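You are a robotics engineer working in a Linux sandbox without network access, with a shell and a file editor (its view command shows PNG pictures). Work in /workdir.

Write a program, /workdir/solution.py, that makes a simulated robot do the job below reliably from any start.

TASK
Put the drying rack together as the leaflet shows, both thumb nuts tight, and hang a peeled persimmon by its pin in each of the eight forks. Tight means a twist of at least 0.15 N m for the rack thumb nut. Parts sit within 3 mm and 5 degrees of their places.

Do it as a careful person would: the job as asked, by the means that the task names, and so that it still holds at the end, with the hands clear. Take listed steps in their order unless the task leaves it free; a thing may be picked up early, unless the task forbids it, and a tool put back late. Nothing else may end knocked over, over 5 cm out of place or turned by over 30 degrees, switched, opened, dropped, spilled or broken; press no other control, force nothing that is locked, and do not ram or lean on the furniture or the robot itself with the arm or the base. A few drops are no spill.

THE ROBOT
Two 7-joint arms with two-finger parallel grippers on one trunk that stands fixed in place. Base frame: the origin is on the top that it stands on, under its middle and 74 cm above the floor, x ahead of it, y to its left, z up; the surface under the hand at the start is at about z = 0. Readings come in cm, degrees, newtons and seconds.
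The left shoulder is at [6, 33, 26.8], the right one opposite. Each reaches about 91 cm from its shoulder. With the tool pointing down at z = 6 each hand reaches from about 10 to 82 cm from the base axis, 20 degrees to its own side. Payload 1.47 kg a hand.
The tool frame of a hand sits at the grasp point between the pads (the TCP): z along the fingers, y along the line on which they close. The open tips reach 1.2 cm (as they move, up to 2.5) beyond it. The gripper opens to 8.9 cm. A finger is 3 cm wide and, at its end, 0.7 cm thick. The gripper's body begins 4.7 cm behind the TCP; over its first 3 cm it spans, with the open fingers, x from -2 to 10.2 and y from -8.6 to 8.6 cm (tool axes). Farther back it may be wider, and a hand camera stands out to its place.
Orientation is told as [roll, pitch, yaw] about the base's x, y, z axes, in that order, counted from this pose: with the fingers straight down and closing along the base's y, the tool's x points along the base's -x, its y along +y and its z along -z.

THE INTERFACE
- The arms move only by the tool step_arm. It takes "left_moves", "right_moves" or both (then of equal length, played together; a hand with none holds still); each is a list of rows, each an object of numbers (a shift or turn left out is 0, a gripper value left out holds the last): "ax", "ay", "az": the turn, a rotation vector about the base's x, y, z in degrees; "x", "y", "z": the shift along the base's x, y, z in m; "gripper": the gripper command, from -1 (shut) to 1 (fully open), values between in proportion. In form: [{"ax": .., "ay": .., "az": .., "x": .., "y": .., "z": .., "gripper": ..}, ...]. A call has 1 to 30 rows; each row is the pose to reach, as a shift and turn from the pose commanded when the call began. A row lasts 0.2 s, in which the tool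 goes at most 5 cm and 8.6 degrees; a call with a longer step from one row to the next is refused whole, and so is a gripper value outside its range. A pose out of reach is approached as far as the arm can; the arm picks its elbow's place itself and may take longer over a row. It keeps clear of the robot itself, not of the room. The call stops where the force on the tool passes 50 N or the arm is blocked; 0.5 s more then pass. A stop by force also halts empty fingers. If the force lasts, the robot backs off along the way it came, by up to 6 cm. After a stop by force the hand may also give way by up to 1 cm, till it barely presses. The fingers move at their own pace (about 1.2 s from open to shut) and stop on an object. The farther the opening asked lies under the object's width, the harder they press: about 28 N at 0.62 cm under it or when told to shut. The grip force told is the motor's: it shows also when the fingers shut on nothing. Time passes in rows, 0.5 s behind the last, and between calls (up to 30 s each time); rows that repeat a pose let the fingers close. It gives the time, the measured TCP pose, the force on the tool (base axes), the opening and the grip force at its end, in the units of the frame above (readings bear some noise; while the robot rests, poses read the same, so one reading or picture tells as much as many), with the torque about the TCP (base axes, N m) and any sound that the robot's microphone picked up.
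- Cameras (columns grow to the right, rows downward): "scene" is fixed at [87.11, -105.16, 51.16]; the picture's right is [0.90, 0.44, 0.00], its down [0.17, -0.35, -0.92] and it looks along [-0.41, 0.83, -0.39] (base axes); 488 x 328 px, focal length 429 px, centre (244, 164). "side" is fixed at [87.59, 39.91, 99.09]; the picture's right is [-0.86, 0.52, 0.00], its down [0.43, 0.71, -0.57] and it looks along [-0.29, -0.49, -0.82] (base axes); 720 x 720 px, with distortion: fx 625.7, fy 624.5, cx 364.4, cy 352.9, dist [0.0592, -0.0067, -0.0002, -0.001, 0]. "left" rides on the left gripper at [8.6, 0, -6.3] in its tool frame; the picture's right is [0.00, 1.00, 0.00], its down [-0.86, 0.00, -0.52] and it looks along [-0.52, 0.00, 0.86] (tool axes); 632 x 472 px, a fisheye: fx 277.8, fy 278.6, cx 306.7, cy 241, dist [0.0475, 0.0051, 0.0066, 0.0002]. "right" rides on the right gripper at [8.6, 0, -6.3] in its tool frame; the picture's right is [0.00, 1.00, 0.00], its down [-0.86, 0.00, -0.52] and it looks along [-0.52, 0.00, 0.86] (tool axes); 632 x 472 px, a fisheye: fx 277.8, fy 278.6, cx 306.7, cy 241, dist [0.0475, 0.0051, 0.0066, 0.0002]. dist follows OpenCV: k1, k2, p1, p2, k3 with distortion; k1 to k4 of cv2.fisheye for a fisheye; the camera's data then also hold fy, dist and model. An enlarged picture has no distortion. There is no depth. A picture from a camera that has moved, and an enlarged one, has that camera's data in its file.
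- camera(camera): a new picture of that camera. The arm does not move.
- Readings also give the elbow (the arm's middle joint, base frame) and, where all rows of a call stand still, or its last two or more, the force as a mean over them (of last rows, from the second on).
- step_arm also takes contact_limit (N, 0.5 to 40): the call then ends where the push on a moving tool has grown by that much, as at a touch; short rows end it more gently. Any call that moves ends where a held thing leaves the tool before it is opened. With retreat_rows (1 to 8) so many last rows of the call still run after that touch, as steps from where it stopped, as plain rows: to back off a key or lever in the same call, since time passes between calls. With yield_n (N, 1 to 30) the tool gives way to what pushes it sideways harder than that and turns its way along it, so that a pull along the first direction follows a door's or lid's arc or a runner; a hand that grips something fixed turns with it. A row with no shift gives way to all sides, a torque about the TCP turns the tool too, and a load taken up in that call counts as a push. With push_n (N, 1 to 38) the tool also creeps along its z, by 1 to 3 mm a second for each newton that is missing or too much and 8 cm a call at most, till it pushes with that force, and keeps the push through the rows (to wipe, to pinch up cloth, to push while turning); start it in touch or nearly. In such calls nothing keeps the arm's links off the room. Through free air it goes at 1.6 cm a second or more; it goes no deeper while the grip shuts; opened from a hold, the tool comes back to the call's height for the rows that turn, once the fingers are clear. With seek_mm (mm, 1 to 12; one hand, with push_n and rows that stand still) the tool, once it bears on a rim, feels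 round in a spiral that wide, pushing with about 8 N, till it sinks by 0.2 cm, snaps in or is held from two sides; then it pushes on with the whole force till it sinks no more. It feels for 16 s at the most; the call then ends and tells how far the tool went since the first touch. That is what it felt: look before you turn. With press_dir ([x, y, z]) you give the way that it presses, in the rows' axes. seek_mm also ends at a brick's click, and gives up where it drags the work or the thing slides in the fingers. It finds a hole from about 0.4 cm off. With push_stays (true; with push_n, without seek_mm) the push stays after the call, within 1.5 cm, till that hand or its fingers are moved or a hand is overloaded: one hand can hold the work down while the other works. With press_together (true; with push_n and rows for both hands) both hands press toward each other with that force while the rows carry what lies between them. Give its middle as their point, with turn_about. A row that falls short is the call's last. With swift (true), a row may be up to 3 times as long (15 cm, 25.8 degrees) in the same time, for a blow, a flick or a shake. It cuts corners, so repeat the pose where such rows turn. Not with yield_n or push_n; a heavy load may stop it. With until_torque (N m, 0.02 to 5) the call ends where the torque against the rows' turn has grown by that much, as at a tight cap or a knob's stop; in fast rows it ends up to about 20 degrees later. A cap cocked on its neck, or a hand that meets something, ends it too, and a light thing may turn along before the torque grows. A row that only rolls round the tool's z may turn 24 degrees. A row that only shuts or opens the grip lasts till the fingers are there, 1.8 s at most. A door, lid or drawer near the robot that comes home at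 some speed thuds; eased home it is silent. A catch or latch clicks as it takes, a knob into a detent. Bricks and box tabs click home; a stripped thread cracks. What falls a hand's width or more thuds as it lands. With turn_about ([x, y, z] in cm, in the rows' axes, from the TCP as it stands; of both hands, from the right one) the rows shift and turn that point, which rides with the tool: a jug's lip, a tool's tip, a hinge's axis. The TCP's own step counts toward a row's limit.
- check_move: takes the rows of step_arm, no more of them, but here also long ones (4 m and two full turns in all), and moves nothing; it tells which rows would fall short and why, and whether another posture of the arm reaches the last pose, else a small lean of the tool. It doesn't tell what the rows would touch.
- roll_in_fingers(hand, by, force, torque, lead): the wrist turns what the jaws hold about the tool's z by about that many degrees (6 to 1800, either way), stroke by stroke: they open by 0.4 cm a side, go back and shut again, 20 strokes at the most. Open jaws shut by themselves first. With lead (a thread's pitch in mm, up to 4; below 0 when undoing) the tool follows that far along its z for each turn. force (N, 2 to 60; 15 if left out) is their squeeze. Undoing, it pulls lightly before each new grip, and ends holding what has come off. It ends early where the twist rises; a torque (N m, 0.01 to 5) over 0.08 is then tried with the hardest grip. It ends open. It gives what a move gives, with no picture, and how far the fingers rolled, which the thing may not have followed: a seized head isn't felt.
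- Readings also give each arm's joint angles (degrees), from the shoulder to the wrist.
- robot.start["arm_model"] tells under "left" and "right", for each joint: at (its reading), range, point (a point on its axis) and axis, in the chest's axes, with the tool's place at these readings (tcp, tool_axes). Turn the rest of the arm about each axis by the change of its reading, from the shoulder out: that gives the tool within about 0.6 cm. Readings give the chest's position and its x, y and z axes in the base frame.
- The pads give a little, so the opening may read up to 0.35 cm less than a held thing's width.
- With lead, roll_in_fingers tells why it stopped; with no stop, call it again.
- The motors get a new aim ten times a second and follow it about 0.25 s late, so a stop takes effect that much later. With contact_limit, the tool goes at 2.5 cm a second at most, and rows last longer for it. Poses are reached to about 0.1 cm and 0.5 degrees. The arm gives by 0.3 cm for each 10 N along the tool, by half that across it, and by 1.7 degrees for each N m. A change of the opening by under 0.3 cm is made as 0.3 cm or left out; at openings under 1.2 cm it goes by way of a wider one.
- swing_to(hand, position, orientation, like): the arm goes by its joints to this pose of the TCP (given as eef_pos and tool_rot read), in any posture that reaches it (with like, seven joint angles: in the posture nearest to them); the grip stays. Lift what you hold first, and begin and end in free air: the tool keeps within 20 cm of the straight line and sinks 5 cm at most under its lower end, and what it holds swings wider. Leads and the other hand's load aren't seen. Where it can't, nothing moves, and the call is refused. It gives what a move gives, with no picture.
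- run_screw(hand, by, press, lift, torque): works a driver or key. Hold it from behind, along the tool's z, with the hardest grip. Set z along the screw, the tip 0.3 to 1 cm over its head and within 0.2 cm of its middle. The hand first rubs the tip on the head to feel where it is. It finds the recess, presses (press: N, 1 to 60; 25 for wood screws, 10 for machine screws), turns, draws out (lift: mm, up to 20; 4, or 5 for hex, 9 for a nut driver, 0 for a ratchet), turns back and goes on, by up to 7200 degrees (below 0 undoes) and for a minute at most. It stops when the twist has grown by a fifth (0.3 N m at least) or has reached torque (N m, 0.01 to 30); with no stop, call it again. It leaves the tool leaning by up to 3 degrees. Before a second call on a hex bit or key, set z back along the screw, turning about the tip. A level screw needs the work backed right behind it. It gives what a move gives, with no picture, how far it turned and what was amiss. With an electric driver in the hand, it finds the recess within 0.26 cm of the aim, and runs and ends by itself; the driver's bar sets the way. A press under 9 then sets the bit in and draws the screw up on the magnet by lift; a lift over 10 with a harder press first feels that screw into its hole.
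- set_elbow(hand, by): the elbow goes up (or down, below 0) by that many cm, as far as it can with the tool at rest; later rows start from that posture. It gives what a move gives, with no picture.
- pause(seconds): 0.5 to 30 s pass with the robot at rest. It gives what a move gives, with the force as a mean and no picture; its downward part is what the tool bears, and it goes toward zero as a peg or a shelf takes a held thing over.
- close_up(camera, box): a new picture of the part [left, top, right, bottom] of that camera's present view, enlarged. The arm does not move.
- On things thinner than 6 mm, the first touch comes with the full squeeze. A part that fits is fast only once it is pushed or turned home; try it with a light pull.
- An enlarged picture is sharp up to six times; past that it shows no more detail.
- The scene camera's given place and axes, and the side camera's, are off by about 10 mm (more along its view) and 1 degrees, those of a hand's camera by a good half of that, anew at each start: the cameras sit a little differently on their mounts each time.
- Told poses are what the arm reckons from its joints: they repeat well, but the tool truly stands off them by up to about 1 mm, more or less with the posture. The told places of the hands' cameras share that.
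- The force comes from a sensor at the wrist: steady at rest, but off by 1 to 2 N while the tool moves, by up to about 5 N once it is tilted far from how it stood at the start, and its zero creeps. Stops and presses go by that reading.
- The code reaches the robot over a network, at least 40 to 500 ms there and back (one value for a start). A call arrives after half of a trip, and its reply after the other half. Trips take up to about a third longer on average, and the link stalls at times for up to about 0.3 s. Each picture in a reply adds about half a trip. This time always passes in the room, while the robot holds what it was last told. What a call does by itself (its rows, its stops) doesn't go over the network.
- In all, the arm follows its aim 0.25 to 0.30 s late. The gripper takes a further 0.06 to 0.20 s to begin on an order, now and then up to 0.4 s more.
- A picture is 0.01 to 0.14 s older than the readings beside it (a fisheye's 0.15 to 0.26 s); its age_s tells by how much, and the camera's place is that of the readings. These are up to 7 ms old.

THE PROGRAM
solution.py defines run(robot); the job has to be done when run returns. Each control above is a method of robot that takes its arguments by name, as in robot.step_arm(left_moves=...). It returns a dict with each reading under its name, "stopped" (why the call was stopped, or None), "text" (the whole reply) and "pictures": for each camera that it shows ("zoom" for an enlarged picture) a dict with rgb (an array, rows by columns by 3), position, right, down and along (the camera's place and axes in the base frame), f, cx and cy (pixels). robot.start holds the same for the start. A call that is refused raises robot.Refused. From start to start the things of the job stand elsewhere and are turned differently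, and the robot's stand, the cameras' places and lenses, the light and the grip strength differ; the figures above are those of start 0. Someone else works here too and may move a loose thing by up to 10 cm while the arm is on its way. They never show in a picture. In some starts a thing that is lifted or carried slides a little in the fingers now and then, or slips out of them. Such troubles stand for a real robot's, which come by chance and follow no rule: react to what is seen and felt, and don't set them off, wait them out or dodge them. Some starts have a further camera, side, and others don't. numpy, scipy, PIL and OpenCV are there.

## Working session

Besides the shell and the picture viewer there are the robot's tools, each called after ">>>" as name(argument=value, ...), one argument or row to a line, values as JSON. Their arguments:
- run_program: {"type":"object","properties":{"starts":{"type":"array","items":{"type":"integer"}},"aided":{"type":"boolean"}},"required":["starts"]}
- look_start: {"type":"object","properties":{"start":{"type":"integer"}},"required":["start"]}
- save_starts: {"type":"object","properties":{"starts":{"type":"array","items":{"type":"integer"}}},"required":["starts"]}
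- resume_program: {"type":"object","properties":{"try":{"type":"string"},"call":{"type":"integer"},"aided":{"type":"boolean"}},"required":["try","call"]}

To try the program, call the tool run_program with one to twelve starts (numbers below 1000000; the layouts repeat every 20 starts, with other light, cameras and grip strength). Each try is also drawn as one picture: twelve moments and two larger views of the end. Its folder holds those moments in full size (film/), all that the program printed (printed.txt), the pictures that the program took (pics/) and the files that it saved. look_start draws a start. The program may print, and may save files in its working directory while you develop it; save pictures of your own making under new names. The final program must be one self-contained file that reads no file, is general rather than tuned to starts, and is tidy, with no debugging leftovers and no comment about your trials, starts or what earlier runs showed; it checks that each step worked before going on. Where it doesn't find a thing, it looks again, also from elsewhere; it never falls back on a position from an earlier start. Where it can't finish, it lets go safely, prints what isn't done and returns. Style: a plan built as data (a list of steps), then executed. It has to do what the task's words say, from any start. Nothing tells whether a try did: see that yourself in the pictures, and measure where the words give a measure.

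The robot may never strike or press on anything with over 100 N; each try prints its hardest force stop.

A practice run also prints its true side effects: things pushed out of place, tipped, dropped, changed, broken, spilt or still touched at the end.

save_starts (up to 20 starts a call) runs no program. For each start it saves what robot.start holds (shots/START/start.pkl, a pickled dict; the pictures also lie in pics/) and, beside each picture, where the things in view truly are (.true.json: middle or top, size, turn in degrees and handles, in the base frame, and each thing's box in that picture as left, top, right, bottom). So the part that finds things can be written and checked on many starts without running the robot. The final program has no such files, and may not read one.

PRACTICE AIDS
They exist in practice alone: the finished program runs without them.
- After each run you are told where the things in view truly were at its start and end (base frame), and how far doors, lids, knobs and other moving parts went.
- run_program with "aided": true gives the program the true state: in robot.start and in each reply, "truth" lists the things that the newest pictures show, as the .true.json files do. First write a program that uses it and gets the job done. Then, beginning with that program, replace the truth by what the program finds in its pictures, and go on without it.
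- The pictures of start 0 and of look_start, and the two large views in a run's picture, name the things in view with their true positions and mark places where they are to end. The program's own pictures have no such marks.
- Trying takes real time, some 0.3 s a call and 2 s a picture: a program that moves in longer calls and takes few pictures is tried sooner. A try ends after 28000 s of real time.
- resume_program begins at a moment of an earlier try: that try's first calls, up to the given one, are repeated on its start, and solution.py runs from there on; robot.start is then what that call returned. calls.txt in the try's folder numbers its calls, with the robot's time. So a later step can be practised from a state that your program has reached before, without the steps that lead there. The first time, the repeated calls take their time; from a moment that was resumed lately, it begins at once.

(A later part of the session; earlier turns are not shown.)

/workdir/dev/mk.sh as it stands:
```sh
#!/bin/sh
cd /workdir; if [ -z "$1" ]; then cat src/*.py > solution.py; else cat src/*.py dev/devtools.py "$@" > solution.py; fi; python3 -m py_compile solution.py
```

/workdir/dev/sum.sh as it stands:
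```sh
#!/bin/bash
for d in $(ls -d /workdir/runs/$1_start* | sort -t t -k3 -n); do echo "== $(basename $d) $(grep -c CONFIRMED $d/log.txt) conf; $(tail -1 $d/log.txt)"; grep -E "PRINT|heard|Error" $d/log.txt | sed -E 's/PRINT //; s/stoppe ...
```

```bash
cd /workdir; cp -r src /tmp/src_w10a; dev/sum.sh 043; for d in runs/043_start*; do echo $d $(grep -c NEAR $d/log.txt) near $(grep -c ELBOW $d/log.txt) elbow $(grep -c GENTLE $d/log.txt) gentle; grep -E "leant|would touch|refused|hardest|MOVED drying rack" $d/log.txt | head -5; done; grep -h -E "NEAR|ELBOW" runs/043*/log.txt | head -40
```

```text
== 043_start2000 23 conf; 577 real 673 cpu 40
510  the persimmon at fork 8: the left hand was stopped: the held thing left the tool 
== 043_start2001 23 conf; 571 real 687 cpu 43
413  the persimmon at fork 4: the persimmon has moved 
== 043_start2002 23 conf; 562 real 623 cpu 37
== 043_start2004 23 conf; 605 real 784 cpu 49
60  the post at the first socket: the right hand was stopped: the held thing left the tool 
== 043_start2006 23 conf; 631 real 716 cpu 52
116  the rail at the posts: the rail doesn't go down on the posts 
268  heard: thud | the held thing left the tool 
268  the thumb nut at the second stud: the right hand was stopped: the held thing left the tool 
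537  the persimmon at fork 7: the persimmon has moved 
== 043_start2008 23 conf; 682 real 861 cpu 59
== 043_start2010 23 conf; 603 real 690 cpu 42
== 043_start2013 23 conf; 828 real 1027 cpu 92
60  the post at the first socket: the post isn't in the fingers 
176  the post at the second socket: the post doesn't go in 
546  heard: thud | the held thing left the tool 
546  the persimmon at fork 5: the right hand was stopped: the held thing left the tool 
627  the persimmon at fork 6: the right hand was stopped: the held thing left the tool 
== 043_start2015 23 conf; 556 real 637 cpu 36
== 043_start2017 23 conf; 683 real 838 cpu 75
476  the persimmon at fork 2: the right hand was stopped: the held thing left the tool 
runs/043_start2000 0 near 1 elbow 1 gentle
runs/043_start2001 0 near 2 elbow 0 gentle
runs/043_start2002 0 near 3 elbow 0 gentle
runs/043_start2004 0 near 4 elbow 1 gentle
runs/043_start2006 0 near 4 elbow 0 gentle
runs/043_start2008 0 near 9 elbow 0 gentle
runs/043_start2010 0 near 5 elbow 0 gentle
runs/043_start2013 0 near 10 elbow 1 gentle
runs/043_start2015 0 near 3 elbow 1 gentle
runs/043_start2017 0 near 1 elbow 0 gentle
124 ELBOW left 15.6->15.6 [42.98 45.97 35.  ] [ 14. -19. -28. 114.  -9.  84.   8.]
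94 ELBOW right 12.4->12.6 [48.15  1.2  21.51] [  1.  19.  44. 101. -14.  66.  10.]
125 ELBOW left 23.8->23.8 [43.1  45.97 35.  ] [ -5. -17. -12. 114.  -3.  83.   3.]
84 ELBOW right 14.5->14.5 [43.61 -7.94 20.34] [-19.  -4.  52. 124.   3.  58.  33.]
94 ELBOW right 12.6->12.5 [44.01 -3.93 12.77] [ 13.  10.  25. 124.  -6.  48.  45.]
419 ELBOW left 22.3->22.3 [42.97 45.91 34.99] [ -0. -17. -16. 114.  -4.  83.   4.]
128 ELBOW right 15.6->15.6 [ 44.56 -12.47  25.56] [-26. -11.  50. 120.  10.  68.  -8.]
161 ELBOW left 19.6->19.6 [43.   45.99 35.  ] [ 15. -20. -28. 114.  -9.  83.   9.]
165 ELBOW right 15.6->15.6 [ 46.2  -12.15  27.61] [-27.  -7.  52. 114.   6.  72.  -5.]
170 ELBOW right 12.6->13.5 [47.9  12.51 22.72] [ 34.  32.  19.  75. -10.  76.  -7.]
138 ELBOW left 28.3->28.3 [43.05 45.95 34.98] [ 15. -19. -29. 114.  -9.  84.   9.]
142 ELBOW right 13.0->13.0 [ 42.97 -10.37  27.43] [-25. -14.  51. 118.  11.  72.  16.]
147 ELBOW right 11.7->12.5 [42.94 10.07 20.5 ] [ 23.  23.  32.  95. -12.  66.  48.]
624 ELBOW right 12.7->12.9 [51.15 -5.56 23.02] [ -2.  13.  37. 103.  -8.  66. -87.]
82 ELBOW right 13.3->13.3 [ 44.28 -18.57  20.47] [-16. -13.  35. 132.   9.  58.  19.]
167 ELBOW left 23.5->23.5 [42.99 45.97 34.96] [ 14. -19. -27. 114.  -9.  83.   8.]
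186 ELBOW right 13.3->13.3 [44.12 -4.92 27.04] [-17. -11.  53. 119.   3.  60.  32.]
196 ELBOW right 9.9->11.7 [44.94 17.79 12.08] [ 36.  33.  21.  96. -23.  43.  35.]
223 ELBOW left 19.3->19.3 [42.85 17.3  23.04] [-12. -11.  55. 131. -37.  70. 119.]
232 ELBOW left 10.6->10.6 [43.83 19.04  5.9 ] [ -2.  21.  44. 134. -67.  69. 151.]
479 ELBOW right 11.2->11.2 [58.76  2.38 19.9 ] [ 22.  35.  18.  75. -11.  70. 122.]
481 ELBOW right 8.3->8.4 [67.1   0.29 19.94] [ 23.  53.  12.  43.  -9.  83. 130.]
552 ELBOW right 13.3->13.3 [32.91 -4.73 20.22] [  2. -18.  42. 135.  14.  59. -39.]
146 ELBOW right 13.7->13.7 [33.36 -3.51 27.22] [ -6. -13.  52. 117.   4.  79. -12.]
157 ELBOW right 8.4->11.4 [42.52 20.46 10.42] [ 53.  46.  12.  72. -24.  69. -64.]
520 ELBOW right 13.3->13.4 [49.58 -1.8  22.98] [ -2.  16.  42. 101. -12.  67.  31.]
522 ELBOW right 13.3->13.4 [49.57 -1.82 23.02] [  5.  15.  35. 101.  -9.  67. -52.]
587 ELBOW right 13.4->13.5 [50.71 -4.68 22.98] [ -2.  14.  37. 103.  -9.  66. -18.]
79 ELBOW left 29.4->29.4 [43.   46.06 35.01] [ 15. -20. -29. 114.  -9.  83.   8.]
338 ELBOW right 13.0->12.9 [29.14 13.45 14.28] [  24.   20.   43.  113.  -16.   54. -108.]
342 ELBOW right 13.3->13.3 [30.51  6.08 24.51] [  3.  -4.  54. 116.   3.  66. -37.]
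351 ELBOW right 13.1->13.0 [28.73 13.55 14.97] [ 22.  20.  46. 112. -17.  55. -28.]
638 ELBOW right 12.7->12.7 [ 43.02 -45.98  35.  ] [ 12. -19. -26. 114.  -8.  83.   7.]
649 ELBOW left 29.1->29.1 [42.9  45.94 34.96] [ 12. -19. -25. 114.  -8.  83.   7.]
695 ELBOW right 12.7->12.7 [ 43.01 -46.    34.98] [ 13. -19. -26. 114.  -8.  83.   8.]
721 ELBOW left 15.4->15.4 [44.18 12.7  11.47] [ 76.  -6. -43. 162.  22. -14. -21.]
725 ELBOW left 17.1->17.1 [44.22 12.69  9.11] [ 79.   4. -58. 161. -23. -19.  16.]
806 ELBOW right 12.7->12.7 [ 42.97 -46.03  34.99] [-33. -17.  11. 114.   3.  83.  -3.]
124 ELBOW right 13.5->13.5 [41.39 -7.54 26.84] [  2.  -9.  32. 119.   5.  69.  23.]
132 ELBOW right 12.4->13.1 [40.65 10.44 20.6 ] [ 32.  18.  22.  98.  -8.  64. -75.]
```

```bash
cd /workdir; awk '$1>=50 && $1<=215' runs/043_start2013/log.txt | grep -v "step_arm\]" | cut -c1-190 | head -120
```

```text
51 locate post [ 42.46 -47.91   0.45] y91.3 t0.3 sup 0.57 moved [ 0.02 -0.12  0.01]
51 inspected r post [ 42.5 -47.9   5.7] t0 sup [0.52, 0.59] true [42.6, -47.9, 7.1] t0
54 settled post [ 42.5  -47.95   0.46] y91.0 t0.1 sup [0.52, 0.56, 0.65]
58 took post open 4.0 r [42.57, -47.91, 13.52] [0.2, 0.0, -179.1] F [-0.1, 0.5, 3.2] T [0.03, -0.06, -0.01] o 0.56 g 11.9 q [-24, -6, 2, 141, 0, 46, -23]
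60 TROUBLE the post isn't in the fingers
60 PRINT the post at the first socket: the post isn't in the fingers
62    [check_move] every row is in reach
65 MOVED rack post [ 60.4 -15.9   8.6] yaw 72.0 tilt 0 29.4
76 loose rail [52.8 22.   2.3] t1 0.83/0.54 | pers [ 63.6 -50.8   2.8] t0 0.77/0.74 | pers [ 63.  -34.5   2.8] t0 0.74/0.77 | pers [ 54.3 -42.9   2.8] t0 0.75/0.76 | pers [ 63.3 -42.7   2.8]
79    [set_elbow] left hand out of reach, approached as far as the arm can: row 1
79 ELBOW left 29.4->29.4 [43.   46.06 35.01] [ 15. -20. -29. 114.  -9.  83.   8.]
83 locate post [ 60.21 -15.92   1.99] y73.4 t0.6 sup 0.47 moved [-0.08 -0.03 -0.  ]
83 CONFIRMED the first socket [ 0.07  0.06 -0.  ] t0.5 time 195.4
86 locate post [ 42.16 -38.94   0.54] y2.6 t0.4 sup 0.54 moved [ 0.01 -0.11  0.08]
88 locate post [ 42.28 -38.95   0.46] y2.6 t0.3 sup 0.61 moved [ 0.13 -0.13  0.  ]
88 inspected r post [ 42.2 -39.    5.7] t0 sup [0.53, 0.65] true [42.2, -38.9, 7.1] t0
92 settled post [ 42.24 -38.96   0.48] y1.8 t0.1 sup [0.52, 0.64, 0.62]
96 took post open 4.0 r [42.18, -38.93, 13.29] [0.0, 0.0, -178.2] F [-0.5, -0.2, -0.1] T [0.02, -0.06, 0.01] o 2.0 g 19.9 q [-18, -12, 8, 146, 2, 45, -13]
98 MOVED rack post [ 45.1 -10.7  11.8] yaw 161.0 tilt 3 16.5
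98 in hand post change [ 0.04 -0.01  1.4   0.64  6.55 -0.5 ] o 2.0 g 20.2
99 locate base [ 52.7  -13.33   0.01] y161.0 t0.2 sup 0.55 moved [-0.02 -0.04  0.01]
101 touch 0.08 z 4.90 in base [7.27 0.03] F [-0.3 -0.2  0.7]
103 touch -0.09 z 4.81 in base [7.94 0.01] F [-0.2 -0.3  0.8]
105 touch -0.06 z 4.84 in base [8.   0.08] F [-0.5 -0.1  0.8]
107 touch -0.05 z 4.85 in base [8.05 0.03] F [ 0.2 -0.2  0.1]
109 touch -0.09 z 4.81 in base [ 7.84 -0.04] F [-0.4 -0.3  1. ]
111 touch -0.09 z 4.81 in base [ 7.97 -0.17] F [-0.2  0.   0.5]
113 touch -0.01 z 4.89 in base [8.13 0.11] F [-0.5 -0.4  0.7]
115 touch -0.05 z 4.85 in base [7.89 0.11] F [-0.5 -0.4  0.8]
117 touch -0.01 z 4.89 in base [ 8.12 -0.17] F [-0.4 -0.2  0.9]
119 touch -0.10 z 4.80 in base [ 7.87 -0.13] F [-0.4 -0.2  1. ]
120 pressed False 2.70 [ 7.82 -0.19  4.79]
122 touch -0.01 z 4.90 in base [8.13 0.41] F [-0.5 -0.2  0.7]
124 touch -0.01 z 4.90 in base [8.35 0.2 ] F [-0.1 -0.2  0.7]
126 touch -0.03 z 4.88 in base [7.9  0.21] F [-0.1 -0.3  1. ]
128 touch -0.01 z 4.90 in base [ 8.12 -0.01] F [ 0.  -0.3  0.6]
130 touch -0.01 z 4.90 in base [8.23 0.4 ] F [ 0.1 -0.2  0.5]
132 touch -0.04 z 4.87 in base [7.97 0.41] F [-0.2 -0.3  1. ]
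134 touch -0.03 z 4.88 in base [8.3  0.33] F [-0.3 -0.2  0.3]
136 touch -0.06 z 4.85 in base [7.88 0.31] F [-0.4 -0.2  0.7]
138 touch -0.02 z 4.89 in base [8.34 0.08] F [-0.2 -0.4  0.7]
140 touch -0.06 z 4.85 in base [7.91 0.1 ] F [-0.4 -0.2  0.6]
142 touch -0.03 z 4.88 in base [ 8.21 -0.03] F [-0.2 -0.3  0.6]
144 touch -0.10 z 4.81 in base [ 7.97 -0.02] F [-0.3 -0.3  0.9]
146 touch -0.03 z 4.88 in base [8.32 0.45] F [-0.2 -0.2  0.6]
148 touch -0.06 z 4.85 in base [7.9  0.42] F [ 0.1 -0.3  0.7]
150 touch -0.02 z 4.89 in base [8.32 0.02] F [-0.4 -0.5  0.7]
152 touch -0.08 z 4.83 in base [7.88 0.  ] F [-0.3  0.   0.5]
154 touch -0.03 z 4.88 in base [8.07 0.53] F [-0.2 -0.6  0.8]
156 touch 0.01 z 4.92 in base [8.41 0.24] F [-0.1 -0.4  0.8]
158 touch -0.09 z 4.82 in base [7.76 0.18] F [-0.1 -0.2  0.8]
160 touch -0.07 z 4.84 in base [ 8.06 -0.13] F [-0.1 -0.5  0.9]
162 touch -0.02 z 4.89 in base [8.2  0.51] F [-0.3 -0.4  0.5]
164 touch -0.05 z 4.86 in base [8.   0.54] F [-0.3 -0.5  0.8]
166 touch -0.02 z 4.89 in base [8.46 0.32] F [-0.4 -0.4  0.6]
168 touch -0.05 z 4.86 in base [7.81 0.3 ] F [-0.2 -0.4  0.8]
170 touch -0.01 z 4.90 in base [8.44 0.08] F [-0.1 -0.5  0.5]
172 touch -0.07 z 4.84 in base [7.76 0.12] F [ 0.  -0.5  0.4]
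174 touch -0.01 z 4.90 in base [ 8.16 -0.11] F [-0.2 -0.5  0.2]
176 touch -0.08 z 4.83 in base [ 7.97 -0.06] F [-0.1 -0.2  0.4]
176 TROUBLE the post doesn't go in
176 PRINT the post at the second socket: the post doesn't go in
177    [check_move] every row is in reach
179 MOVED rack post [ 45.2 -10.4  15.3] yaw 161.0 tilt 4 3.5
181 MOVED rack post [ 44.9 -11.1  13.1] yaw 161.0 tilt 4 1.4
181 in hand post change [-0.06 -0.04 -0.07  0.46 -4.93  0.02] o 2.0 g 19.7
182 locate base [ 52.71 -13.32   0.02] y160.9 t0.2 sup 0.58 moved [0.01 0.01 0.01]
184 touch 0.11 z 4.95 in base [7.41 0.21] F [-0.4 -0.6  0.9]
186 touch -0.17 z 4.78 in base [8.06 0.06] F [0.3 0.  0.3]
187 pressed True 0.00 [8.03 0.05 2.12]
187 leave r [45.26, -10.6, 14.34] [0.6, -1.5, -109.3] F [-1.1, 0.0, 5.3] T [0.06, 0.1, 0.0] o 2.0 g 20.2 q [8, 4, 22, 128, -4, 50, -38]
187    held at [0.03 0.05 0.12]
192 MOVED rack post [ 45.2 -10.7   8.6] yaw 161.0 tilt 0 3.2
192 locate post [ 45.04 -10.79   2.02] y70.8 t1.1 sup 0.49 moved [-0.12 -0.08 -0.01]
192 CONFIRMED the second socket [ 0.08  0.12 -0.01] t0.9 time 398.4
197 locate rail [52.86 22.05  1.56] y-0.9 t0.3 sup 0.66 moved [0.1  0.06 0.01]
197 inspected l rail [52.9 22.   2.4] t0 sup [0.66] true [52.8, 22.1, 2.3] t0
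201 settled rail [52.83 22.1   1.52] y-0.9 t0.1 sup [0.64, 0.57]
205 took rail open 4.4 l [52.81, 22.1, 6.21] [-0.1, -0.1, 179.0] F [0.1, -0.3, -1.0] T [0.04, 0.0, -0.02] o 2.39 g 19.7 q [6, 17, 7, 126, -4, 38, 15]
207 in hand rail change [-0.01 -0.02 -0.04 -0.21  0.09 -0.27] o 2.39 g 19.5
208 locate base [ 52.75 -13.3    0.02] y161.7 t0.2 sup 0.63 moved [0.04 0.02 0.  ]
210 touch -0.04 z 15.48 in base [-0.94  0.01] F [ 0.   0.2 -0.9]
212 touch -1.40 z 14.08 in base [-0.01  0.03] F [ 0.5 -0.3 -1.2]
215 pressed True 0.02 [-0.06  0.   12.52]
215 leave l [52.87, -13.32, 15.24] [-0.1, -0.2, 161.6] F [0.0, 0.1, 4.9] T [0.07, 0.16, 0.0] o 2.39 g 19.7 q [34, 44, 17, 68, -12, 70, 32]
215    held at [-0.06  0.    0.02]
```

```bash
cd /workdir; awk '$1>=90 && $1<=150' runs/043_start2006/log.txt | cut -c1-200 | head -70
```

```text
94 MOVED rack post [55.8 -0.6  8.6] yaw 89.0 tilt 0 4.4
94 locate post [55.66 -0.62  2.  ] y0.6 t0.6 sup 0.50 moved [-0.16 -0.06 -0.01]
94 CONFIRMED the second socket [-0.06  0.16 -0.01] t0.7 time 194.7
98 locate rail [51.98 25.69  1.58] y-0.6 t0.2 sup 0.67 moved [0.13 0.04 0.1 ]
98 inspected l rail [52.  25.7  2.4] t0 sup [0.67] true [51.9, 25.7, 2.3] t0
101 settled rail [51.95 25.7   1.56] y-0.6 t0.1 sup [0.65, 0.67]
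105 took rail open 4.4 l [51.92, 25.71, 6.29] [0.2, 0.1, 179.6] F [0.0, 0.0, -1.3] T [-0.01, -0.01, -0.01] o 2.41 g 28.1 q [16, 14, -8, 129, 3, 36, 6]
108 in hand rail change [ 0.01 -0.02  0.01 -0.   -0.02 -0.69] o 2.41 g 28.3
109 locate base [55.71 -8.54  0.02] y89.4 t0.1 sup 0.66 moved [0.06 0.02 0.02]
111    [step_arm] stopped in row 19 (left hand): the force on the tool (touch)
111 touch -0.03 z 15.49 in base [-0.98 -0.03] F [-0.4  0.3  0.9]
113 touch -1.39 z 14.10 in base [-0.03 -0.02] F [-0.1  0.2 -0.9]
115    [step_arm] stopped in row 7 (left hand): the force on the tool (touch)
116 pressed False 0.75 [-0.04 -0.03 13.25]
116 TROUBLE the rail doesn't go down on the posts
116 PRINT the rail at the posts: the rail doesn't go down on the posts
117    [check_move] every row is in reach
121 in hand rail change [ 0.04 -0.    0.74 -0.1  -0.16  0.03] o 2.41 g 27.8
122 locate base [55.72 -8.57  0.02] y89.4 t0.1 sup 0.65 moved [ 0.01 -0.02  0.  ]
124    [step_arm] stopped in row 19 (left hand): the force on the tool (touch)
124 touch -0.09 z 15.43 in base [-0.96 -0.12] F [-0.1  0.2  0.4]
126 touch -1.39 z 14.04 in base [0.01 0.01] F [-0.2  0.2 -0.9]
128    [step_arm] stopped in row 11 (left hand): the force on the tool (touch)
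129 pressed True -0.00 [-0.08 -0.1  12.5 ]
129 leave l [55.79, -8.61, 16.0] [0.2, 0.1, 88.6] F [0.0, 0.5, 5.0] T [-0.07, -0.05, 0.0] o 2.41 g 28.5 q [33, 40, 10, 72, -7, 69, -48]
129    held at [-0.08 -0.1  -0.  ]
134 MOVED fork rail [55.7 -8.6 13.3] yaw 89.0 tilt 0 3.6
134 locate rail [55.8  -8.63 12.51] y-91.0 t0.2 sup 0.71 moved [ 0.1  -0.06 -0.01]
134 CONFIRMED the posts [-0.06 -0.1  -0.01] t0.2 time 273.9
138    [set_elbow] left hand out of reach, approached as far as the arm can: row 1
138 ELBOW left 28.3->28.3 [43.05 45.95 34.98] [ 15. -19. -29. 114.  -9.  84.   9.]
142    [set_elbow] right hand out of reach, approached as far as the arm can: row 1
142 ELBOW right 13.0->13.0 [ 42.97 -10.37  27.43] [-25. -14.  51. 118.  11.  72.  16.]
145 locate nut [42.73 10.09  0.58] y47.2 t0.7 sup 0.66 moved [-0.11  0.07 -0.08]
147    [set_elbow] right hand out of reach, approached as far as the arm can: row 1
147 ELBOW right 11.7->12.5 [42.94 10.07 20.5 ] [ 23.  23.  32.  95. -12.  66.  48.]
```

```bash
cd /workdir; dev/mk.sh; python3 dev/unused.py; wc solution.py
```

```text
unused ['_', 'run']
2406 lines; over 130: 0 over 140 0 over 120 51
  2405  13568 115156 solution.py
```

>>> run_program(
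  starts=[2003,2005,2007,2009,2011,2012,2014,2016,2018,2019],
)

```text
start 2003: the program ran to its end; ended at 1200 s after 549 calls; force stops 0; side effects: none; picture: runs/044_start2003/film.png
truly, at the start (base frame, cm): drying rack base middle [51.4, -7.2, 2.4], turned 164.0 degrees; rack post middle [43.2, -37.9, 7.1], turned 86.0 degrees; rack post middle [43.8, -28.9, 7.1], turned 86.0 degrees; fork rail middle [52.5, 27.0, 2.3], turned -180.0 degrees; peeled persimmon middle [63.9, -43.0, 3.8], turned 86.0 degrees; peeled persimmon middle [64.4, -34.8, 3.8], turned 123.0 degrees; peeled persimmon middle [65.0, -26.7, 3.8], turned 160.0 degrees; peeled persimmon middle [54.9, -42.4, 3.8], turned -163.0 degrees; peeled persimmon middle [51.3, -33.9, 3.8], turned 99.0 degrees; peeled persimmon middle [56.0, -26.0, 3.8], turned -89.0 degrees; peeled persimmon middle [63.0, 15.0, 3.8], turned -48.0 degrees; peeled persimmon middle [54.5, 15.0, 3.8], turned -11.0 degrees; rack thumb nut middle [45.2, 13.4, 1.5], turned 178.0 degrees; rack thumb nut middle [34.1, 21.1, 1.0], turned -79.0 degrees; persimmon tray middle [54.5, -34.2, 1.3], turned 86.0 degrees; fork rail tray middle [52.5, 22.0, 0.8], turned 90.0 degrees
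truly, at the end (base frame, cm): drying rack base middle [51.4, -7.3, 2.4], turned 163.0 degrees; rack post middle [59.1, -9.5, 8.6], turned 71.0 degrees; rack post middle [43.8, -5.0, 8.6], turned 160.0 degrees; fork rail middle [51.5, -7.4, 13.3], turned 163.0 degrees; peeled persimmon middle [61.7, -15.1, 10.0], turned 177.0 degrees; peeled persimmon middle [56.6, -4.1, 10.0], turned -159.0 degrees; peeled persimmon middle [64.3, -6.4, 10.0], turned 55.0 degrees; peeled persimmon middle [38.8, -8.3, 10.0], turned -77.0 degrees; peeled persimmon middle [46.4, -10.5, 10.0], turned 176.0 degrees; peeled persimmon middle [54.0, -12.8, 10.0], turned -22.0 degrees; peeled persimmon middle [49.0, -1.8, 10.0], turned -143.0 degrees; peeled persimmon middle [41.3, 0.4, 10.0], turned -102.0 degrees; rack thumb nut middle [59.1, -9.5, 15.0], turned 111.0 degrees; rack thumb nut middle [43.8, -5.0, 15.0], turned -70.0 degrees; patchwork cloth middle [32.0, 48.3, 2.4], its own corners [[31.7, 49.5, 0.6], [35.0, 59.9, 0.6], [29.1, 44.7, 3.1], [35.2, 43.0, 1.4]], 15% lying open; flat bamboo basket middle [34.5, 49.5, 1.8], turned 90.0 degrees
The rack is built and all eight persimmons hang in it.

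start 2005: the program ran to its end; ended at 1020 s after 568 calls; force stops 0; side effects: none; picture: runs/044_start2005/film.png
truly, at the start (base frame, cm): drying rack base middle [49.1, -7.5, 2.4], turned 87.0 degrees; rack post middle [43.3, -42.8, 7.1], turned 92.0 degrees; rack post middle [42.9, -33.8, 7.1], turned 92.0 degrees; fork rail middle [52.5, 27.0, 2.3], turned -180.0 degrees; peeled persimmon middle [64.4, -45.6, 3.8], turned 92.0 degrees; peeled persimmon middle [64.0, -37.4, 3.8], turned 129.0 degrees; peeled persimmon middle [63.7, -29.3, 3.8], turned 166.0 degrees; peeled persimmon middle [55.4, -46.0, 3.8], turned -157.0 degrees; peeled persimmon middle [55.0, -37.8, 3.8], turned -120.0 degrees; peeled persimmon middle [54.7, -29.6, 3.8], turned -83.0 degrees; peeled persimmon middle [63.0, 15.0, 3.8], turned -48.0 degrees; peeled persimmon middle [54.5, 15.0, 3.8], turned -11.0 degrees; rack thumb nut middle [44.6, 13.9, 1.5], turned 89.0 degrees; rack thumb nut middle [39.8, 12.2, 1.5], turned -149.0 degrees; drying rack leaflet middle [24.8, -6.8, 13.3], turned 90.0 degrees; fork rail tray middle [52.5, 22.0, 0.8], turned 90.0 degrees
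truly, at the end (base frame, cm): drying rack base middle [49.1, -7.4, 2.4], turned 87.0 degrees; rack post middle [48.7, -15.4, 8.6], turned 85.0 degrees; rack post middle [49.4, 0.5, 8.6], turned 85.0 degrees; fork rail middle [49.2, -7.4, 13.3], turned 87.0 degrees; peeled persimmon middle [53.2, -19.6, 10.0], turned 102.0 degrees; peeled persimmon middle [53.6, -11.6, 10.0], turned 143.0 degrees; peeled persimmon middle [54.0, -3.6, 10.0], turned 155.0 degrees; peeled persimmon middle [44.1, -19.1, 10.0], turned -148.0 degrees; peeled persimmon middle [44.5, -11.1, 10.0], turned -117.0 degrees; peeled persimmon middle [44.8, -3.1, 10.0], turned -97.0 degrees; peeled persimmon middle [54.3, 4.3, 10.0], turned -43.0 degrees; peeled persimmon middle [45.2, 4.8, 10.0], turned 2.0 degrees; rack thumb nut middle [49.5, 0.5, 15.0], turned 35.0 degrees; rack thumb nut middle [48.7, -15.4, 15.0], turned 126.0 degrees; patchwork cloth middle [32.1, 48.3, 2.4], its own corners [[31.8, 49.5, 0.6], [35.0, 59.9, 0.6], [29.1, 44.6, 3.1], [35.2, 43.0, 1.4]], 15% lying open; flat bamboo basket middle [34.5, 49.5, 1.8], turned 90.0 degrees
the persimmon at fork 1: the persimmon has moved
The rack is built and all eight persimmons hang in it.

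start 2007: the program ran to its end; ended at 1309 s after 679 calls; force stops 0; side effects: none; picture: runs/044_start2007/film.png
truly, at the start (base frame, cm): drying rack base middle [51.0, -5.5, 2.4], turned -174.0 degrees; rack post middle [42.0, -43.2, 7.1], turned 93.0 degrees; rack post middle [41.5, -34.2, 7.1], turned 93.0 degrees; fork rail middle [54.4, 28.2, 2.3], turned 1.0 degrees; peeled persimmon middle [63.2, -45.8, 3.8], turned 93.0 degrees; peeled persimmon middle [62.7, -37.6, 3.8], turned 130.0 degrees; peeled persimmon middle [62.3, -29.4, 3.8], turned 167.0 degrees; peeled persimmon middle [54.2, -46.3, 3.8], turned -156.0 degrees; peeled persimmon middle [53.8, -38.1, 3.8], turned -119.0 degrees; peeled persimmon middle [53.3, -29.9, 3.8], turned -82.0 degrees; peeled persimmon middle [61.2, 15.0, 3.8], turned 85.0 degrees; peeled persimmon middle [52.8, 10.3, 3.8], turned -19.0 degrees; rack thumb nut middle [47.5, 16.7, 1.5], turned 20.0 degrees; rack thumb nut middle [40.1, 9.2, 1.5], turned -154.0 degrees; fork rail tray middle [51.8, 20.5, 0.8], turned 89.0 degrees; drying rack leaflet middle [23.5, -1.6, 13.3], turned 93.0 degrees
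truly, at the end (base frame, cm): drying rack base middle [50.9, -5.6, 2.4], turned -174.0 degrees; rack post middle [58.9, -4.7, 8.6], turned 94.0 degrees; rack post middle [43.0, -6.4, 8.6], turned 95.0 degrees; fork rail middle [50.9, -5.6, 13.3], turned 7.0 degrees; peeled persimmon middle [46.4, -1.6, 10.0], turned 13.0 degrees; peeled persimmon middle [55.5, -9.6, 10.0], turned -137.0 degrees; peeled persimmon middle [63.5, -8.6, 10.0], turned -107.0 degrees; peeled persimmon middle [39.7, -11.4, 10.0], turned -56.0 degrees; peeled persimmon middle [38.5, -2.6, 10.0], turned 154.0 degrees; peeled persimmon middle [47.5, -10.6, 10.0], turned 21.0 degrees; peeled persimmon middle [62.4, 0.3, 10.0], turned 20.0 degrees; peeled persimmon middle [54.4, -0.7, 10.0], turned -144.0 degrees; rack thumb nut middle [58.9, -4.7, 15.0], turned -92.0 degrees; rack thumb nut middle [43.0, -6.4, 15.0], turned -177.0 degrees; patchwork cloth middle [32.0, 48.3, 2.4], its own corners [[31.7, 49.5, 0.6], [35.0, 59.9, 0.6], [29.1, 44.7, 3.1], [35.2, 43.0, 1.4]], 15% lying open; flat bamboo basket middle [34.5, 49.5, 1.8], turned 90.0 degrees
the rail at the posts: the left hand was stopped: stopped in row 7 (left hand): the held thing left the tool; the commanded pose is now the measured one
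the rail at the posts: the left hand was stopped: stopped in row 4 (left hand): the held thing left the tool; the commanded pose is now the measured one
the rail at the posts: the left hand was stopped: stopped in row 10 (left hand): the held thing left the tool; the commanded pose is now the measured one
the persimmon at fork 1: the right hand was stopped: stopped in row 5 (right hand): the held thing left the tool; the commanded pose is now the measured one
The rack is built and all eight persimmons hang in it.

start 2009: the program ran to its end; ended at 1816 s after 851 calls; force stops 0; side effects: gam fruit3 on the floor; picture: runs/044_start2009/film.png
truly, at the start (base frame, cm): drying rack base middle [57.2, -7.6, 2.4], turned -41.0 degrees; rack post middle [42.8, -42.3, 7.1], turned 89.0 degrees; rack post middle [43.0, -33.3, 7.1], turned 89.0 degrees; fork rail middle [52.5, 27.0, 2.3], turned -180.0 degrees; peeled persimmon middle [63.7, -46.5, 3.8], turned 89.0 degrees; peeled persimmon middle [63.9, -38.3, 3.8], turned 126.0 degrees; peeled persimmon middle [64.1, -30.1, 3.8], turned 163.0 degrees; peeled persimmon middle [48.2, -46.2, 3.8], turned 85.0 degrees; peeled persimmon middle [50.4, -38.4, 3.8], turned -10.0 degrees; peeled persimmon middle [55.1, -29.9, 3.8], turned -86.0 degrees; peeled persimmon middle [63.0, 15.0, 3.8], turned -48.0 degrees; peeled persimmon middle [54.5, 15.0, 3.8], turned -11.0 degrees; rack thumb nut middle [46.5, 13.7, 1.5], turned 20.0 degrees; rack thumb nut middle [38.1, 7.0, 1.0], turned -25.0 degrees; fork rail tray middle [52.5, 22.0, 0.8], turned 90.0 degrees; drying rack leaflet middle [23.6, -7.9, 13.3], turned 87.0 degrees
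truly, at the end (base frame, cm): drying rack base middle [57.2, -7.6, 2.4], turned -41.0 degrees; rack post middle [63.2, -12.8, 8.6], turned 137.0 degrees; rack post middle [51.1, -2.4, 8.6], turned 136.0 degrees; fork rail middle [57.2, -7.6, 13.3], turned 140.0 degrees; peeled persimmon middle [45.2, -3.2, 10.0], turned -151.0 degrees; peeled persimmon middle [63.2, -6.8, 10.1], turned -175.0 degrees; peeled persimmon middle [63.4, -18.9, 10.0], turned -155.0 degrees; peeled persimmon middle [102.5, 12.3, -71.5], turned 74.0 degrees; peeled persimmon middle [51.2, -8.4, 10.0], turned 58.0 degrees; peeled persimmon middle [57.4, -13.6, 10.0], turned -50.0 degrees; peeled persimmon middle [57.1, -1.6, 10.1], turned -151.0 degrees; peeled persimmon middle [51.0, 3.5, 10.1], turned -116.0 degrees; rack thumb nut middle [63.2, -12.8, 15.0], turned 43.0 degrees; rack thumb nut middle [51.1, -2.4, 15.0], turned -95.0 degrees; patchwork cloth middle [32.0, 48.3, 2.4], its own corners [[31.7, 49.5, 0.6], [35.0, 59.9, 0.6], [29.1, 44.7, 3.1], [35.2, 43.0, 1.4]], 15% lying open; flat bamboo basket middle [34.5, 49.5, 1.8], turned 90.0 degrees
the thumb nut at the first stud: the right hand was stopped: stopped in row 10 (right hand): the held thing left the tool; the commanded pose is now the measured one
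the thumb nut at the first stud: the left arm would touch something
the persimmon at fork 1: the right arm would touch something
the persimmon at fork 1: the right arm would touch something
the persimmon at fork 1: the right arm would touch something
the persimmon at fork 1: the right arm would touch something
the persimmon at fork 1: the right arm would touch something
the persimmon at fork 1: the right arm would touch something
the persimmon at fork 1: the right arm would touch something
the persimmon at fork 1: the right arm would touch something
the persimmon at fork 1: the right arm would touch something
the persimmon at fork 1: the right arm would touch something
the persimmon at fork 1: the right arm would touch something
the persimmon at fork 1: the right arm would touch something
the persimmon at fork 1: the right arm would touch something
the persimmon at fork 1: the right arm would touch something
a last look at fork 1: the right arm would touch something
a last look at fork 1: the right arm would touch something
a last look at fork 1: the right arm would touch something
a last look at fork 1: the right arm would touch something
Not done: the persimmon at fork 1.

start 2011: the program ran to its end; ended at 1158 s after 592 calls; force stops 0; side effects: none; picture: runs/044_start2011/film.png
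truly, at the start (base frame, cm): drying rack base middle [49.6, -9.1, 2.4], turned 90.0 degrees; rack post middle [43.4, -43.1, 7.1], turned 91.0 degrees; rack post middle [43.3, -34.1, 7.1], turned 91.0 degrees; fork rail middle [52.4, 25.9, 2.3], turned -179.0 degrees; peeled persimmon middle [64.5, -46.4, 3.8], turned 91.0 degrees; peeled persimmon middle [64.4, -38.2, 3.8], turned 128.0 degrees; peeled persimmon middle [64.2, -30.0, 3.8], turned 165.0 degrees; peeled persimmon middle [55.5, -46.6, 3.8], turned -158.0 degrees; peeled persimmon middle [55.4, -38.4, 3.8], turned -121.0 degrees; peeled persimmon middle [55.2, -30.2, 3.8], turned -84.0 degrees; peeled persimmon middle [63.1, 14.1, 3.8], turned -47.0 degrees; peeled persimmon middle [54.6, 14.0, 3.8], turned -10.0 degrees; rack thumb nut middle [46.6, 9.5, 1.5], turned -20.0 degrees; rack thumb nut middle [42.4, 17.0, 1.5], turned 85.0 degrees; fork rail tray middle [52.5, 20.9, 0.8], turned 91.0 degrees; drying rack leaflet middle [24.9, 1.7, 13.3], turned 91.0 degrees
truly, at the end (base frame, cm): drying rack base middle [49.6, -9.1, 2.4], turned 90.0 degrees; rack post middle [49.5, -17.1, 8.6], turned 88.0 degrees; rack post middle [49.6, -1.1, 8.6], turned 87.0 degrees; fork rail middle [49.6, -9.1, 13.3], turned 90.0 degrees; peeled persimmon middle [54.2, -20.9, 10.0], turned 111.0 degrees; peeled persimmon middle [54.2, -13.0, 10.0], turned 144.0 degrees; peeled persimmon middle [54.2, -5.0, 10.0], turned 156.0 degrees; peeled persimmon middle [45.2, -21.1, 10.0], turned -155.0 degrees; peeled persimmon middle [45.2, -13.2, 10.0], turned -121.0 degrees; peeled persimmon middle [45.1, -5.0, 10.0], turned -28.0 degrees; peeled persimmon middle [54.1, 2.9, 10.0], turned -21.0 degrees; peeled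 persimmon middle [45.0, 2.8, 10.0], turned 19.0 degrees; rack thumb nut middle [49.6, -1.1, 15.0], turned -98.0 degrees; rack thumb nut middle [49.5, -17.1, 15.0], turned -8.0 degrees; patchwork cloth middle [32.0, 48.3, 2.4], its own corners [[31.7, 49.5, 0.6], [35.0, 59.9, 0.6], [29.1, 44.7, 3.1], [35.2, 43.0, 1.4]], 15% lying open; flat bamboo basket middle [34.5, 49.5, 1.8], turned 90.0 degrees
The rack is built and all eight persimmons hang in it.

start 2012: the program ran to its end; ended at 1182 s after 620 calls; force stops 0; side effects: none; picture: runs/044_start2012/film.png
truly, at the start (base frame, cm): drying rack base middle [52.0, -10.7, 2.4], turned 156.0 degrees; rack post middle [40.7, -42.9, 7.1], turned 91.0 degrees; rack post middle [40.6, -33.9, 7.1], turned 91.0 degrees; fork rail middle [52.5, 27.0, 2.3], turned -180.0 degrees; peeled persimmon middle [61.7, -46.4, 3.8], turned 91.0 degrees; peeled persimmon middle [63.9, -38.8, 3.8], turned 126.0 degrees; peeled persimmon middle [61.6, -30.0, 3.8], turned 165.0 degrees; peeled persimmon middle [46.4, -46.4, 3.8], turned 84.0 degrees; peeled persimmon middle [52.7, -38.3, 3.8], turned -121.0 degrees; peeled persimmon middle [52.6, -30.1, 3.8], turned -84.0 degrees; peeled persimmon middle [63.0, 15.0, 3.8], turned -48.0 degrees; peeled persimmon middle [54.5, 15.0, 3.8], turned -11.0 degrees; rack thumb nut middle [47.0, 12.2, 1.5], turned 159.0 degrees; rack thumb nut middle [36.4, 7.1, 1.0], turned -6.0 degrees; fork rail tray middle [52.5, 22.0, 0.8], turned 90.0 degrees; drying rack leaflet middle [24.0, -8.0, 13.3], turned 90.0 degrees
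truly, at the end (base frame, cm): drying rack base middle [51.9, -10.8, 2.4], turned 155.0 degrees; rack post middle [59.1, -14.2, 8.6], turned 63.0 degrees; rack post middle [44.6, -7.5, 8.6], turned 153.0 degrees; fork rail middle [51.9, -10.9, 13.3], turned 155.0 degrees; peeled persimmon middle [60.9, -20.1, 10.0], turned 180.0 degrees; peeled persimmon middle [64.7, -11.8, 10.0], turned -176.0 degrees; peeled persimmon middle [57.5, -8.5, 10.0], turned -126.0 degrees; peeled persimmon middle [39.2, -9.9, 10.0], turned 172.0 degrees; peeled persimmon middle [46.5, -13.2, 10.0], turned -58.0 degrees; peeled persimmon middle [53.8, -16.7, 10.0], turned -30.0 degrees; peeled persimmon middle [50.2, -5.1, 10.0], turned -159.0 degrees; peeled persimmon middle [43.0, -1.7, 10.0], turned -104.0 degrees; rack thumb nut middle [59.1, -14.2, 15.0], turned 58.0 degrees; rack thumb nut middle [44.6, -7.5, 15.0], turned 57.0 degrees; patchwork cloth middle [32.0, 48.3, 2.4], its own corners [[31.7, 49.5, 0.6], [35.0, 59.9, 0.6], [29.1, 44.7, 3.1], [35.2, 43.0, 1.4]], 15% lying open; flat bamboo basket middle [34.5, 49.5, 1.8], turned 90.0 degrees
the thumb nut at the second stud: the thumb nut has moved
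The rack is built and all eight persimmons hang in it.

start 2014: the program ran to its end; ended at 1228 s after 604 calls; force stops 0; side effects: none; picture: runs/044_start2014/film.png
truly, at the start (base frame, cm): drying rack base middle [54.6, -7.2, 2.4], turned 89.0 degrees; rack post middle [43.6, -43.9, 7.1], turned 93.0 degrees; rack post middle [43.1, -34.9, 7.1], turned 93.0 degrees; fork rail middle [52.5, 27.0, 2.3], turned -180.0 degrees; peeled persimmon middle [64.7, -46.4, 3.8], turned 93.0 degrees; peeled persimmon middle [64.3, -38.3, 3.8], turned 130.0 degrees; peeled persimmon middle [63.9, -30.1, 3.8], turned 167.0 degrees; peeled persimmon middle [55.8, -46.9, 3.8], turned -156.0 degrees; peeled persimmon middle [55.3, -38.7, 3.8], turned -119.0 degrees; peeled persimmon middle [54.9, -30.6, 3.8], turned -82.0 degrees; peeled persimmon middle [63.0, 15.0, 3.8], turned -48.0 degrees; peeled persimmon middle [54.5, 15.0, 3.8], turned -11.0 degrees; rack thumb nut middle [47.0, 15.0, 1.5], turned 90.0 degrees; rack thumb nut middle [32.1, 18.9, 1.0], turned -104.0 degrees; drying rack leaflet middle [23.9, -8.4, 13.3], turned 91.0 degrees; fork rail tray middle [52.5, 22.0, 0.8], turned 90.0 degrees
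truly, at the end (base frame, cm): drying rack base middle [54.6, -7.2, 2.4], turned 88.0 degrees; rack post middle [54.3, -15.2, 8.6], turned 87.0 degrees; rack post middle [54.8, 0.8, 8.6], turned 86.0 degrees; fork rail middle [54.5, -7.3, 13.3], turned 88.0 degrees; peeled persimmon middle [58.9, -11.4, 10.0], turned 116.0 degrees; peeled persimmon middle [59.2, -3.4, 10.0], turned 116.0 degrees; peeled persimmon middle [58.7, -19.4, 10.0], turned 174.0 degrees; peeled persimmon middle [49.5, -19.2, 10.0], turned -149.0 degrees; peeled persimmon middle [49.9, -11.2, 10.0], turned -127.0 degrees; peeled persimmon middle [50.0, -3.1, 10.0], turned -87.0 degrees; peeled persimmon middle [59.4, 4.6, 10.0], turned -17.0 degrees; peeled persimmon middle [50.2, 4.8, 10.0], turned 13.0 degrees; rack thumb nut middle [54.8, 0.8, 15.0], turned 76.0 degrees; rack thumb nut middle [54.3, -15.2, 15.0], turned 124.0 degrees; patchwork cloth middle [32.0, 48.3, 2.4], its own corners [[31.7, 49.5, 0.6], [35.0, 59.9, 0.6], [29.1, 44.7, 3.1], [35.2, 43.0, 1.4]], 15% lying open; flat bamboo basket middle [34.5, 49.5, 1.8], turned 90.0 degrees
the persimmon at fork 1: the right hand was stopped: stopped in row 7 (right hand): the held thing left the tool; the commanded pose is now the measured one
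the persimmon at fork 2: the right hand was stopped: stopped in row 10 (right hand): the held thing left the tool; the commanded pose is now the measured one
The rack is built and all eight persimmons hang in it.

start 2016: the program ran to its end; ended at 1069 s after 655 calls; force stops 0; side effects: none; picture: runs/044_start2016/film.png
truly, at the start (base frame, cm): drying rack base middle [54.8, -7.0, 2.4], turned 87.0 degrees; rack post middle [41.5, -42.5, 7.1], turned 90.0 degrees; rack post middle [41.5, -33.5, 7.1], turned 90.0 degrees; fork rail middle [52.5, 27.0, 2.3], turned -180.0 degrees; peeled persimmon middle [62.5, -46.2, 3.8], turned 90.0 degrees; peeled persimmon middle [62.5, -38.0, 3.8], turned 127.0 degrees; peeled persimmon middle [68.5, -21.3, 3.3], turned -50.0 degrees; peeled persimmon middle [53.5, -46.2, 3.8], turned -159.0 degrees; peeled persimmon middle [53.5, -38.0, 3.8], turned -122.0 degrees; peeled persimmon middle [53.5, -29.8, 3.8], turned -85.0 degrees; peeled persimmon middle [63.0, 15.0, 3.8], turned -48.0 degrees; peeled persimmon middle [54.5, 15.0, 3.8], turned -11.0 degrees; rack thumb nut middle [47.0, 15.0, 1.5], turned 90.0 degrees; rack thumb nut middle [26.4, 18.1, 1.0], turned -111.0 degrees; drying rack leaflet middle [23.8, -7.2, 13.3], turned 90.0 degrees; fork rail tray middle [52.5, 22.0, 0.8], turned 90.0 degrees
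truly, at the end (base frame, cm): drying rack base middle [54.8, -7.0, 2.4], turned 87.0 degrees; rack post middle [54.3, -15.0, 8.6], turned 84.0 degrees; rack post middle [55.2, 1.0, 8.6], turned 84.0 degrees; fork rail middle [54.7, -7.1, 13.3], turned 87.0 degrees; peeled persimmon middle [58.7, -19.3, 10.0], turned 97.0 degrees; peeled persimmon middle [59.1, -11.3, 10.0], turned 130.0 degrees; peeled persimmon middle [59.5, -3.2, 10.0], turned -50.0 degrees; peeled persimmon middle [49.6, -18.7, 10.0], turned -137.0 degrees; peeled persimmon middle [49.9, -10.8, 10.0], turned -119.0 degrees; peeled persimmon middle [50.4, -2.8, 10.0], turned -88.0 degrees; peeled persimmon middle [60.0, 4.6, 10.0], turned -29.0 degrees; peeled persimmon middle [50.8, 5.1, 10.0], turned 16.0 degrees; rack thumb nut middle [55.2, 1.0, 15.0], turned 79.0 degrees; rack thumb nut middle [54.3, -15.0, 15.0], turned -11.0 degrees; patchwork cloth middle [32.0, 48.3, 2.4], its own corners [[31.7, 49.5, 0.6], [35.0, 59.9, 0.6], [29.1, 44.7, 3.1], [35.2, 43.0, 1.4]], 15% lying open; flat bamboo basket middle [34.5, 49.5, 1.8], turned 90.0 degrees
The rack is built and all eight persimmons hang in it.

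start 2018: the program ran to its end; ended at 1146 s after 568 calls; force stops 0; side effects: none; picture: runs/044_start2018/film.png
truly, at the start (base frame, cm): drying rack base middle [53.8, -6.1, 2.4], turned 21.0 degrees; rack post middle [41.8, -42.2, 7.1], turned 88.0 degrees; rack post middle [42.2, -33.2, 7.1], turned 88.0 degrees; fork rail middle [58.5, 27.1, 2.3], turned 177.0 degrees; peeled persimmon middle [62.7, -46.7, 3.8], turned 88.0 degrees; peeled persimmon middle [64.5, -39.0, 3.8], turned 63.0 degrees; peeled persimmon middle [63.3, -30.3, 3.8], turned 162.0 degrees; peeled persimmon middle [53.7, -46.4, 3.8], turned -161.0 degrees; peeled persimmon middle [54.0, -38.2, 3.8], turned -124.0 degrees; peeled persimmon middle [54.3, -30.0, 3.8], turned -87.0 degrees; peeled persimmon middle [63.0, 15.2, 3.8], turned -49.0 degrees; peeled persimmon middle [54.5, 15.3, 3.8], turned -12.0 degrees; rack thumb nut middle [45.7, 14.8, 1.5], turned -38.0 degrees; rack thumb nut middle [38.8, 14.6, 1.5], turned 110.0 degrees; drying rack leaflet middle [23.3, -8.9, 13.3], turned 92.0 degrees; persimmon tray middle [53.0, -38.1, 1.3], turned 88.0 degrees
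truly, at the end (base frame, cm): drying rack base middle [53.9, -6.1, 2.4], turned 21.0 degrees; rack post middle [61.3, -3.3, 8.6], turned 108.0 degrees; rack post middle [46.4, -9.0, 8.6], turned 109.0 degrees; fork rail middle [53.9, -6.1, 13.3], turned -158.0 degrees; peeled persimmon middle [52.0, -11.8, 10.0], turned -157.0 degrees; peeled persimmon middle [66.8, -5.8, 10.0], turned -174.0 degrees; peeled persimmon middle [59.4, -8.8, 10.0], turned -92.0 degrees; peeled persimmon middle [41.1, -6.3, 10.0], turned 134.0 degrees; peeled persimmon middle [44.4, -14.7, 10.0], turned 1.0 degrees; peeled persimmon middle [48.5, -3.4, 10.0], turned -160.0 degrees; peeled persimmon middle [63.5, 2.6, 10.0], turned -101.0 degrees; peeled persimmon middle [56.0, -0.4, 10.0], turned -63.0 degrees; rack thumb nut middle [61.3, -3.3, 15.0], turned -79.0 degrees; rack thumb nut middle [46.4, -9.0, 15.0], turned 58.0 degrees; patchwork cloth middle [32.0, 48.3, 2.4], its own corners [[31.7, 49.5, 0.6], [35.0, 59.9, 0.6], [29.1, 44.7, 3.1], [35.2, 43.0, 1.4]], 15% lying open; flat bamboo basket middle [34.5, 49.5, 1.8], turned 90.0 degrees
The rack is built and all eight persimmons hang in it.

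start 2019: the program ran to its end; ended at 1124 s after 588 calls; force stops 0; side effects: none; picture: runs/044_start2019/film.png
truly, at the start (base frame, cm): drying rack base middle [55.5, -8.3, 2.4], turned -80.0 degrees; rack post middle [43.2, -43.6, 7.1], turned 92.0 degrees; rack post middle [42.8, -34.6, 7.1], turned 92.0 degrees; fork rail middle [52.9, 27.5, 2.3], turned -178.0 degrees; peeled persimmon middle [64.3, -46.5, 3.8], turned 92.0 degrees; peeled persimmon middle [64.0, -38.3, 3.8], turned 129.0 degrees; peeled persimmon middle [63.7, -30.1, 3.8], turned 166.0 degrees; peeled persimmon middle [55.3, -46.8, 3.8], turned -157.0 degrees; peeled persimmon middle [55.0, -38.6, 3.8], turned -120.0 degrees; peeled persimmon middle [54.7, -30.4, 3.8], turned -83.0 degrees; peeled persimmon middle [63.7, 15.8, 3.8], turned -46.0 degrees; peeled persimmon middle [55.2, 15.6, 3.8], turned -9.0 degrees; rack thumb nut middle [48.2, 11.7, 1.5], turned 120.0 degrees; rack thumb nut middle [34.1, 22.0, 1.0], turned 118.0 degrees; drying rack leaflet middle [24.3, -11.7, 13.3], turned 90.0 degrees; persimmon tray middle [54.0, -38.7, 1.3], turned 92.0 degrees
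truly, at the end (base frame, cm): drying rack base middle [55.6, -8.2, 2.4], turned -80.0 degrees; rack post middle [56.9, -16.1, 8.6], turned 98.0 degrees; rack post middle [54.2, -0.4, 8.6], turned 97.0 degrees; fork rail middle [55.5, -8.2, 13.3], turned 100.0 degrees; peeled persimmon middle [62.2, -19.0, 10.0], turned 115.0 degrees; peeled persimmon middle [60.7, -11.2, 10.0], turned 157.0 degrees; peeled persimmon middle [59.3, -3.3, 10.0], turned 168.0 degrees; peeled persimmon middle [53.3, -20.9, 10.0], turned -126.0 degrees; peeled persimmon middle [51.9, -13.1, 10.0], turned -108.0 degrees; peeled persimmon middle [50.4, -5.1, 10.0], turned -36.0 degrees; peeled persimmon middle [57.9, 4.4, 10.0], turned -17.0 degrees; peeled persimmon middle [48.9, 2.7, 10.0], turned 16.0 degrees; rack thumb nut middle [54.2, -0.4, 15.0], turned 45.0 degrees; rack thumb nut middle [56.9, -16.1, 15.0], turned 94.0 degrees; patchwork cloth middle [32.0, 48.3, 2.4], its own corners [[31.7, 49.5, 0.6], [35.0, 59.9, 0.6], [29.1, 44.7, 3.1], [35.2, 43.0, 1.4]], 15% lying open; flat bamboo basket middle [34.5, 49.5, 1.8], turned 90.0 degrees
the thumb nut at the second stud: the right hand was stopped: stopped in row 7 (right hand): the held thing left the tool; the commanded pose is now the measured one
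The rack is built and all eight persimmons hang in it.
```

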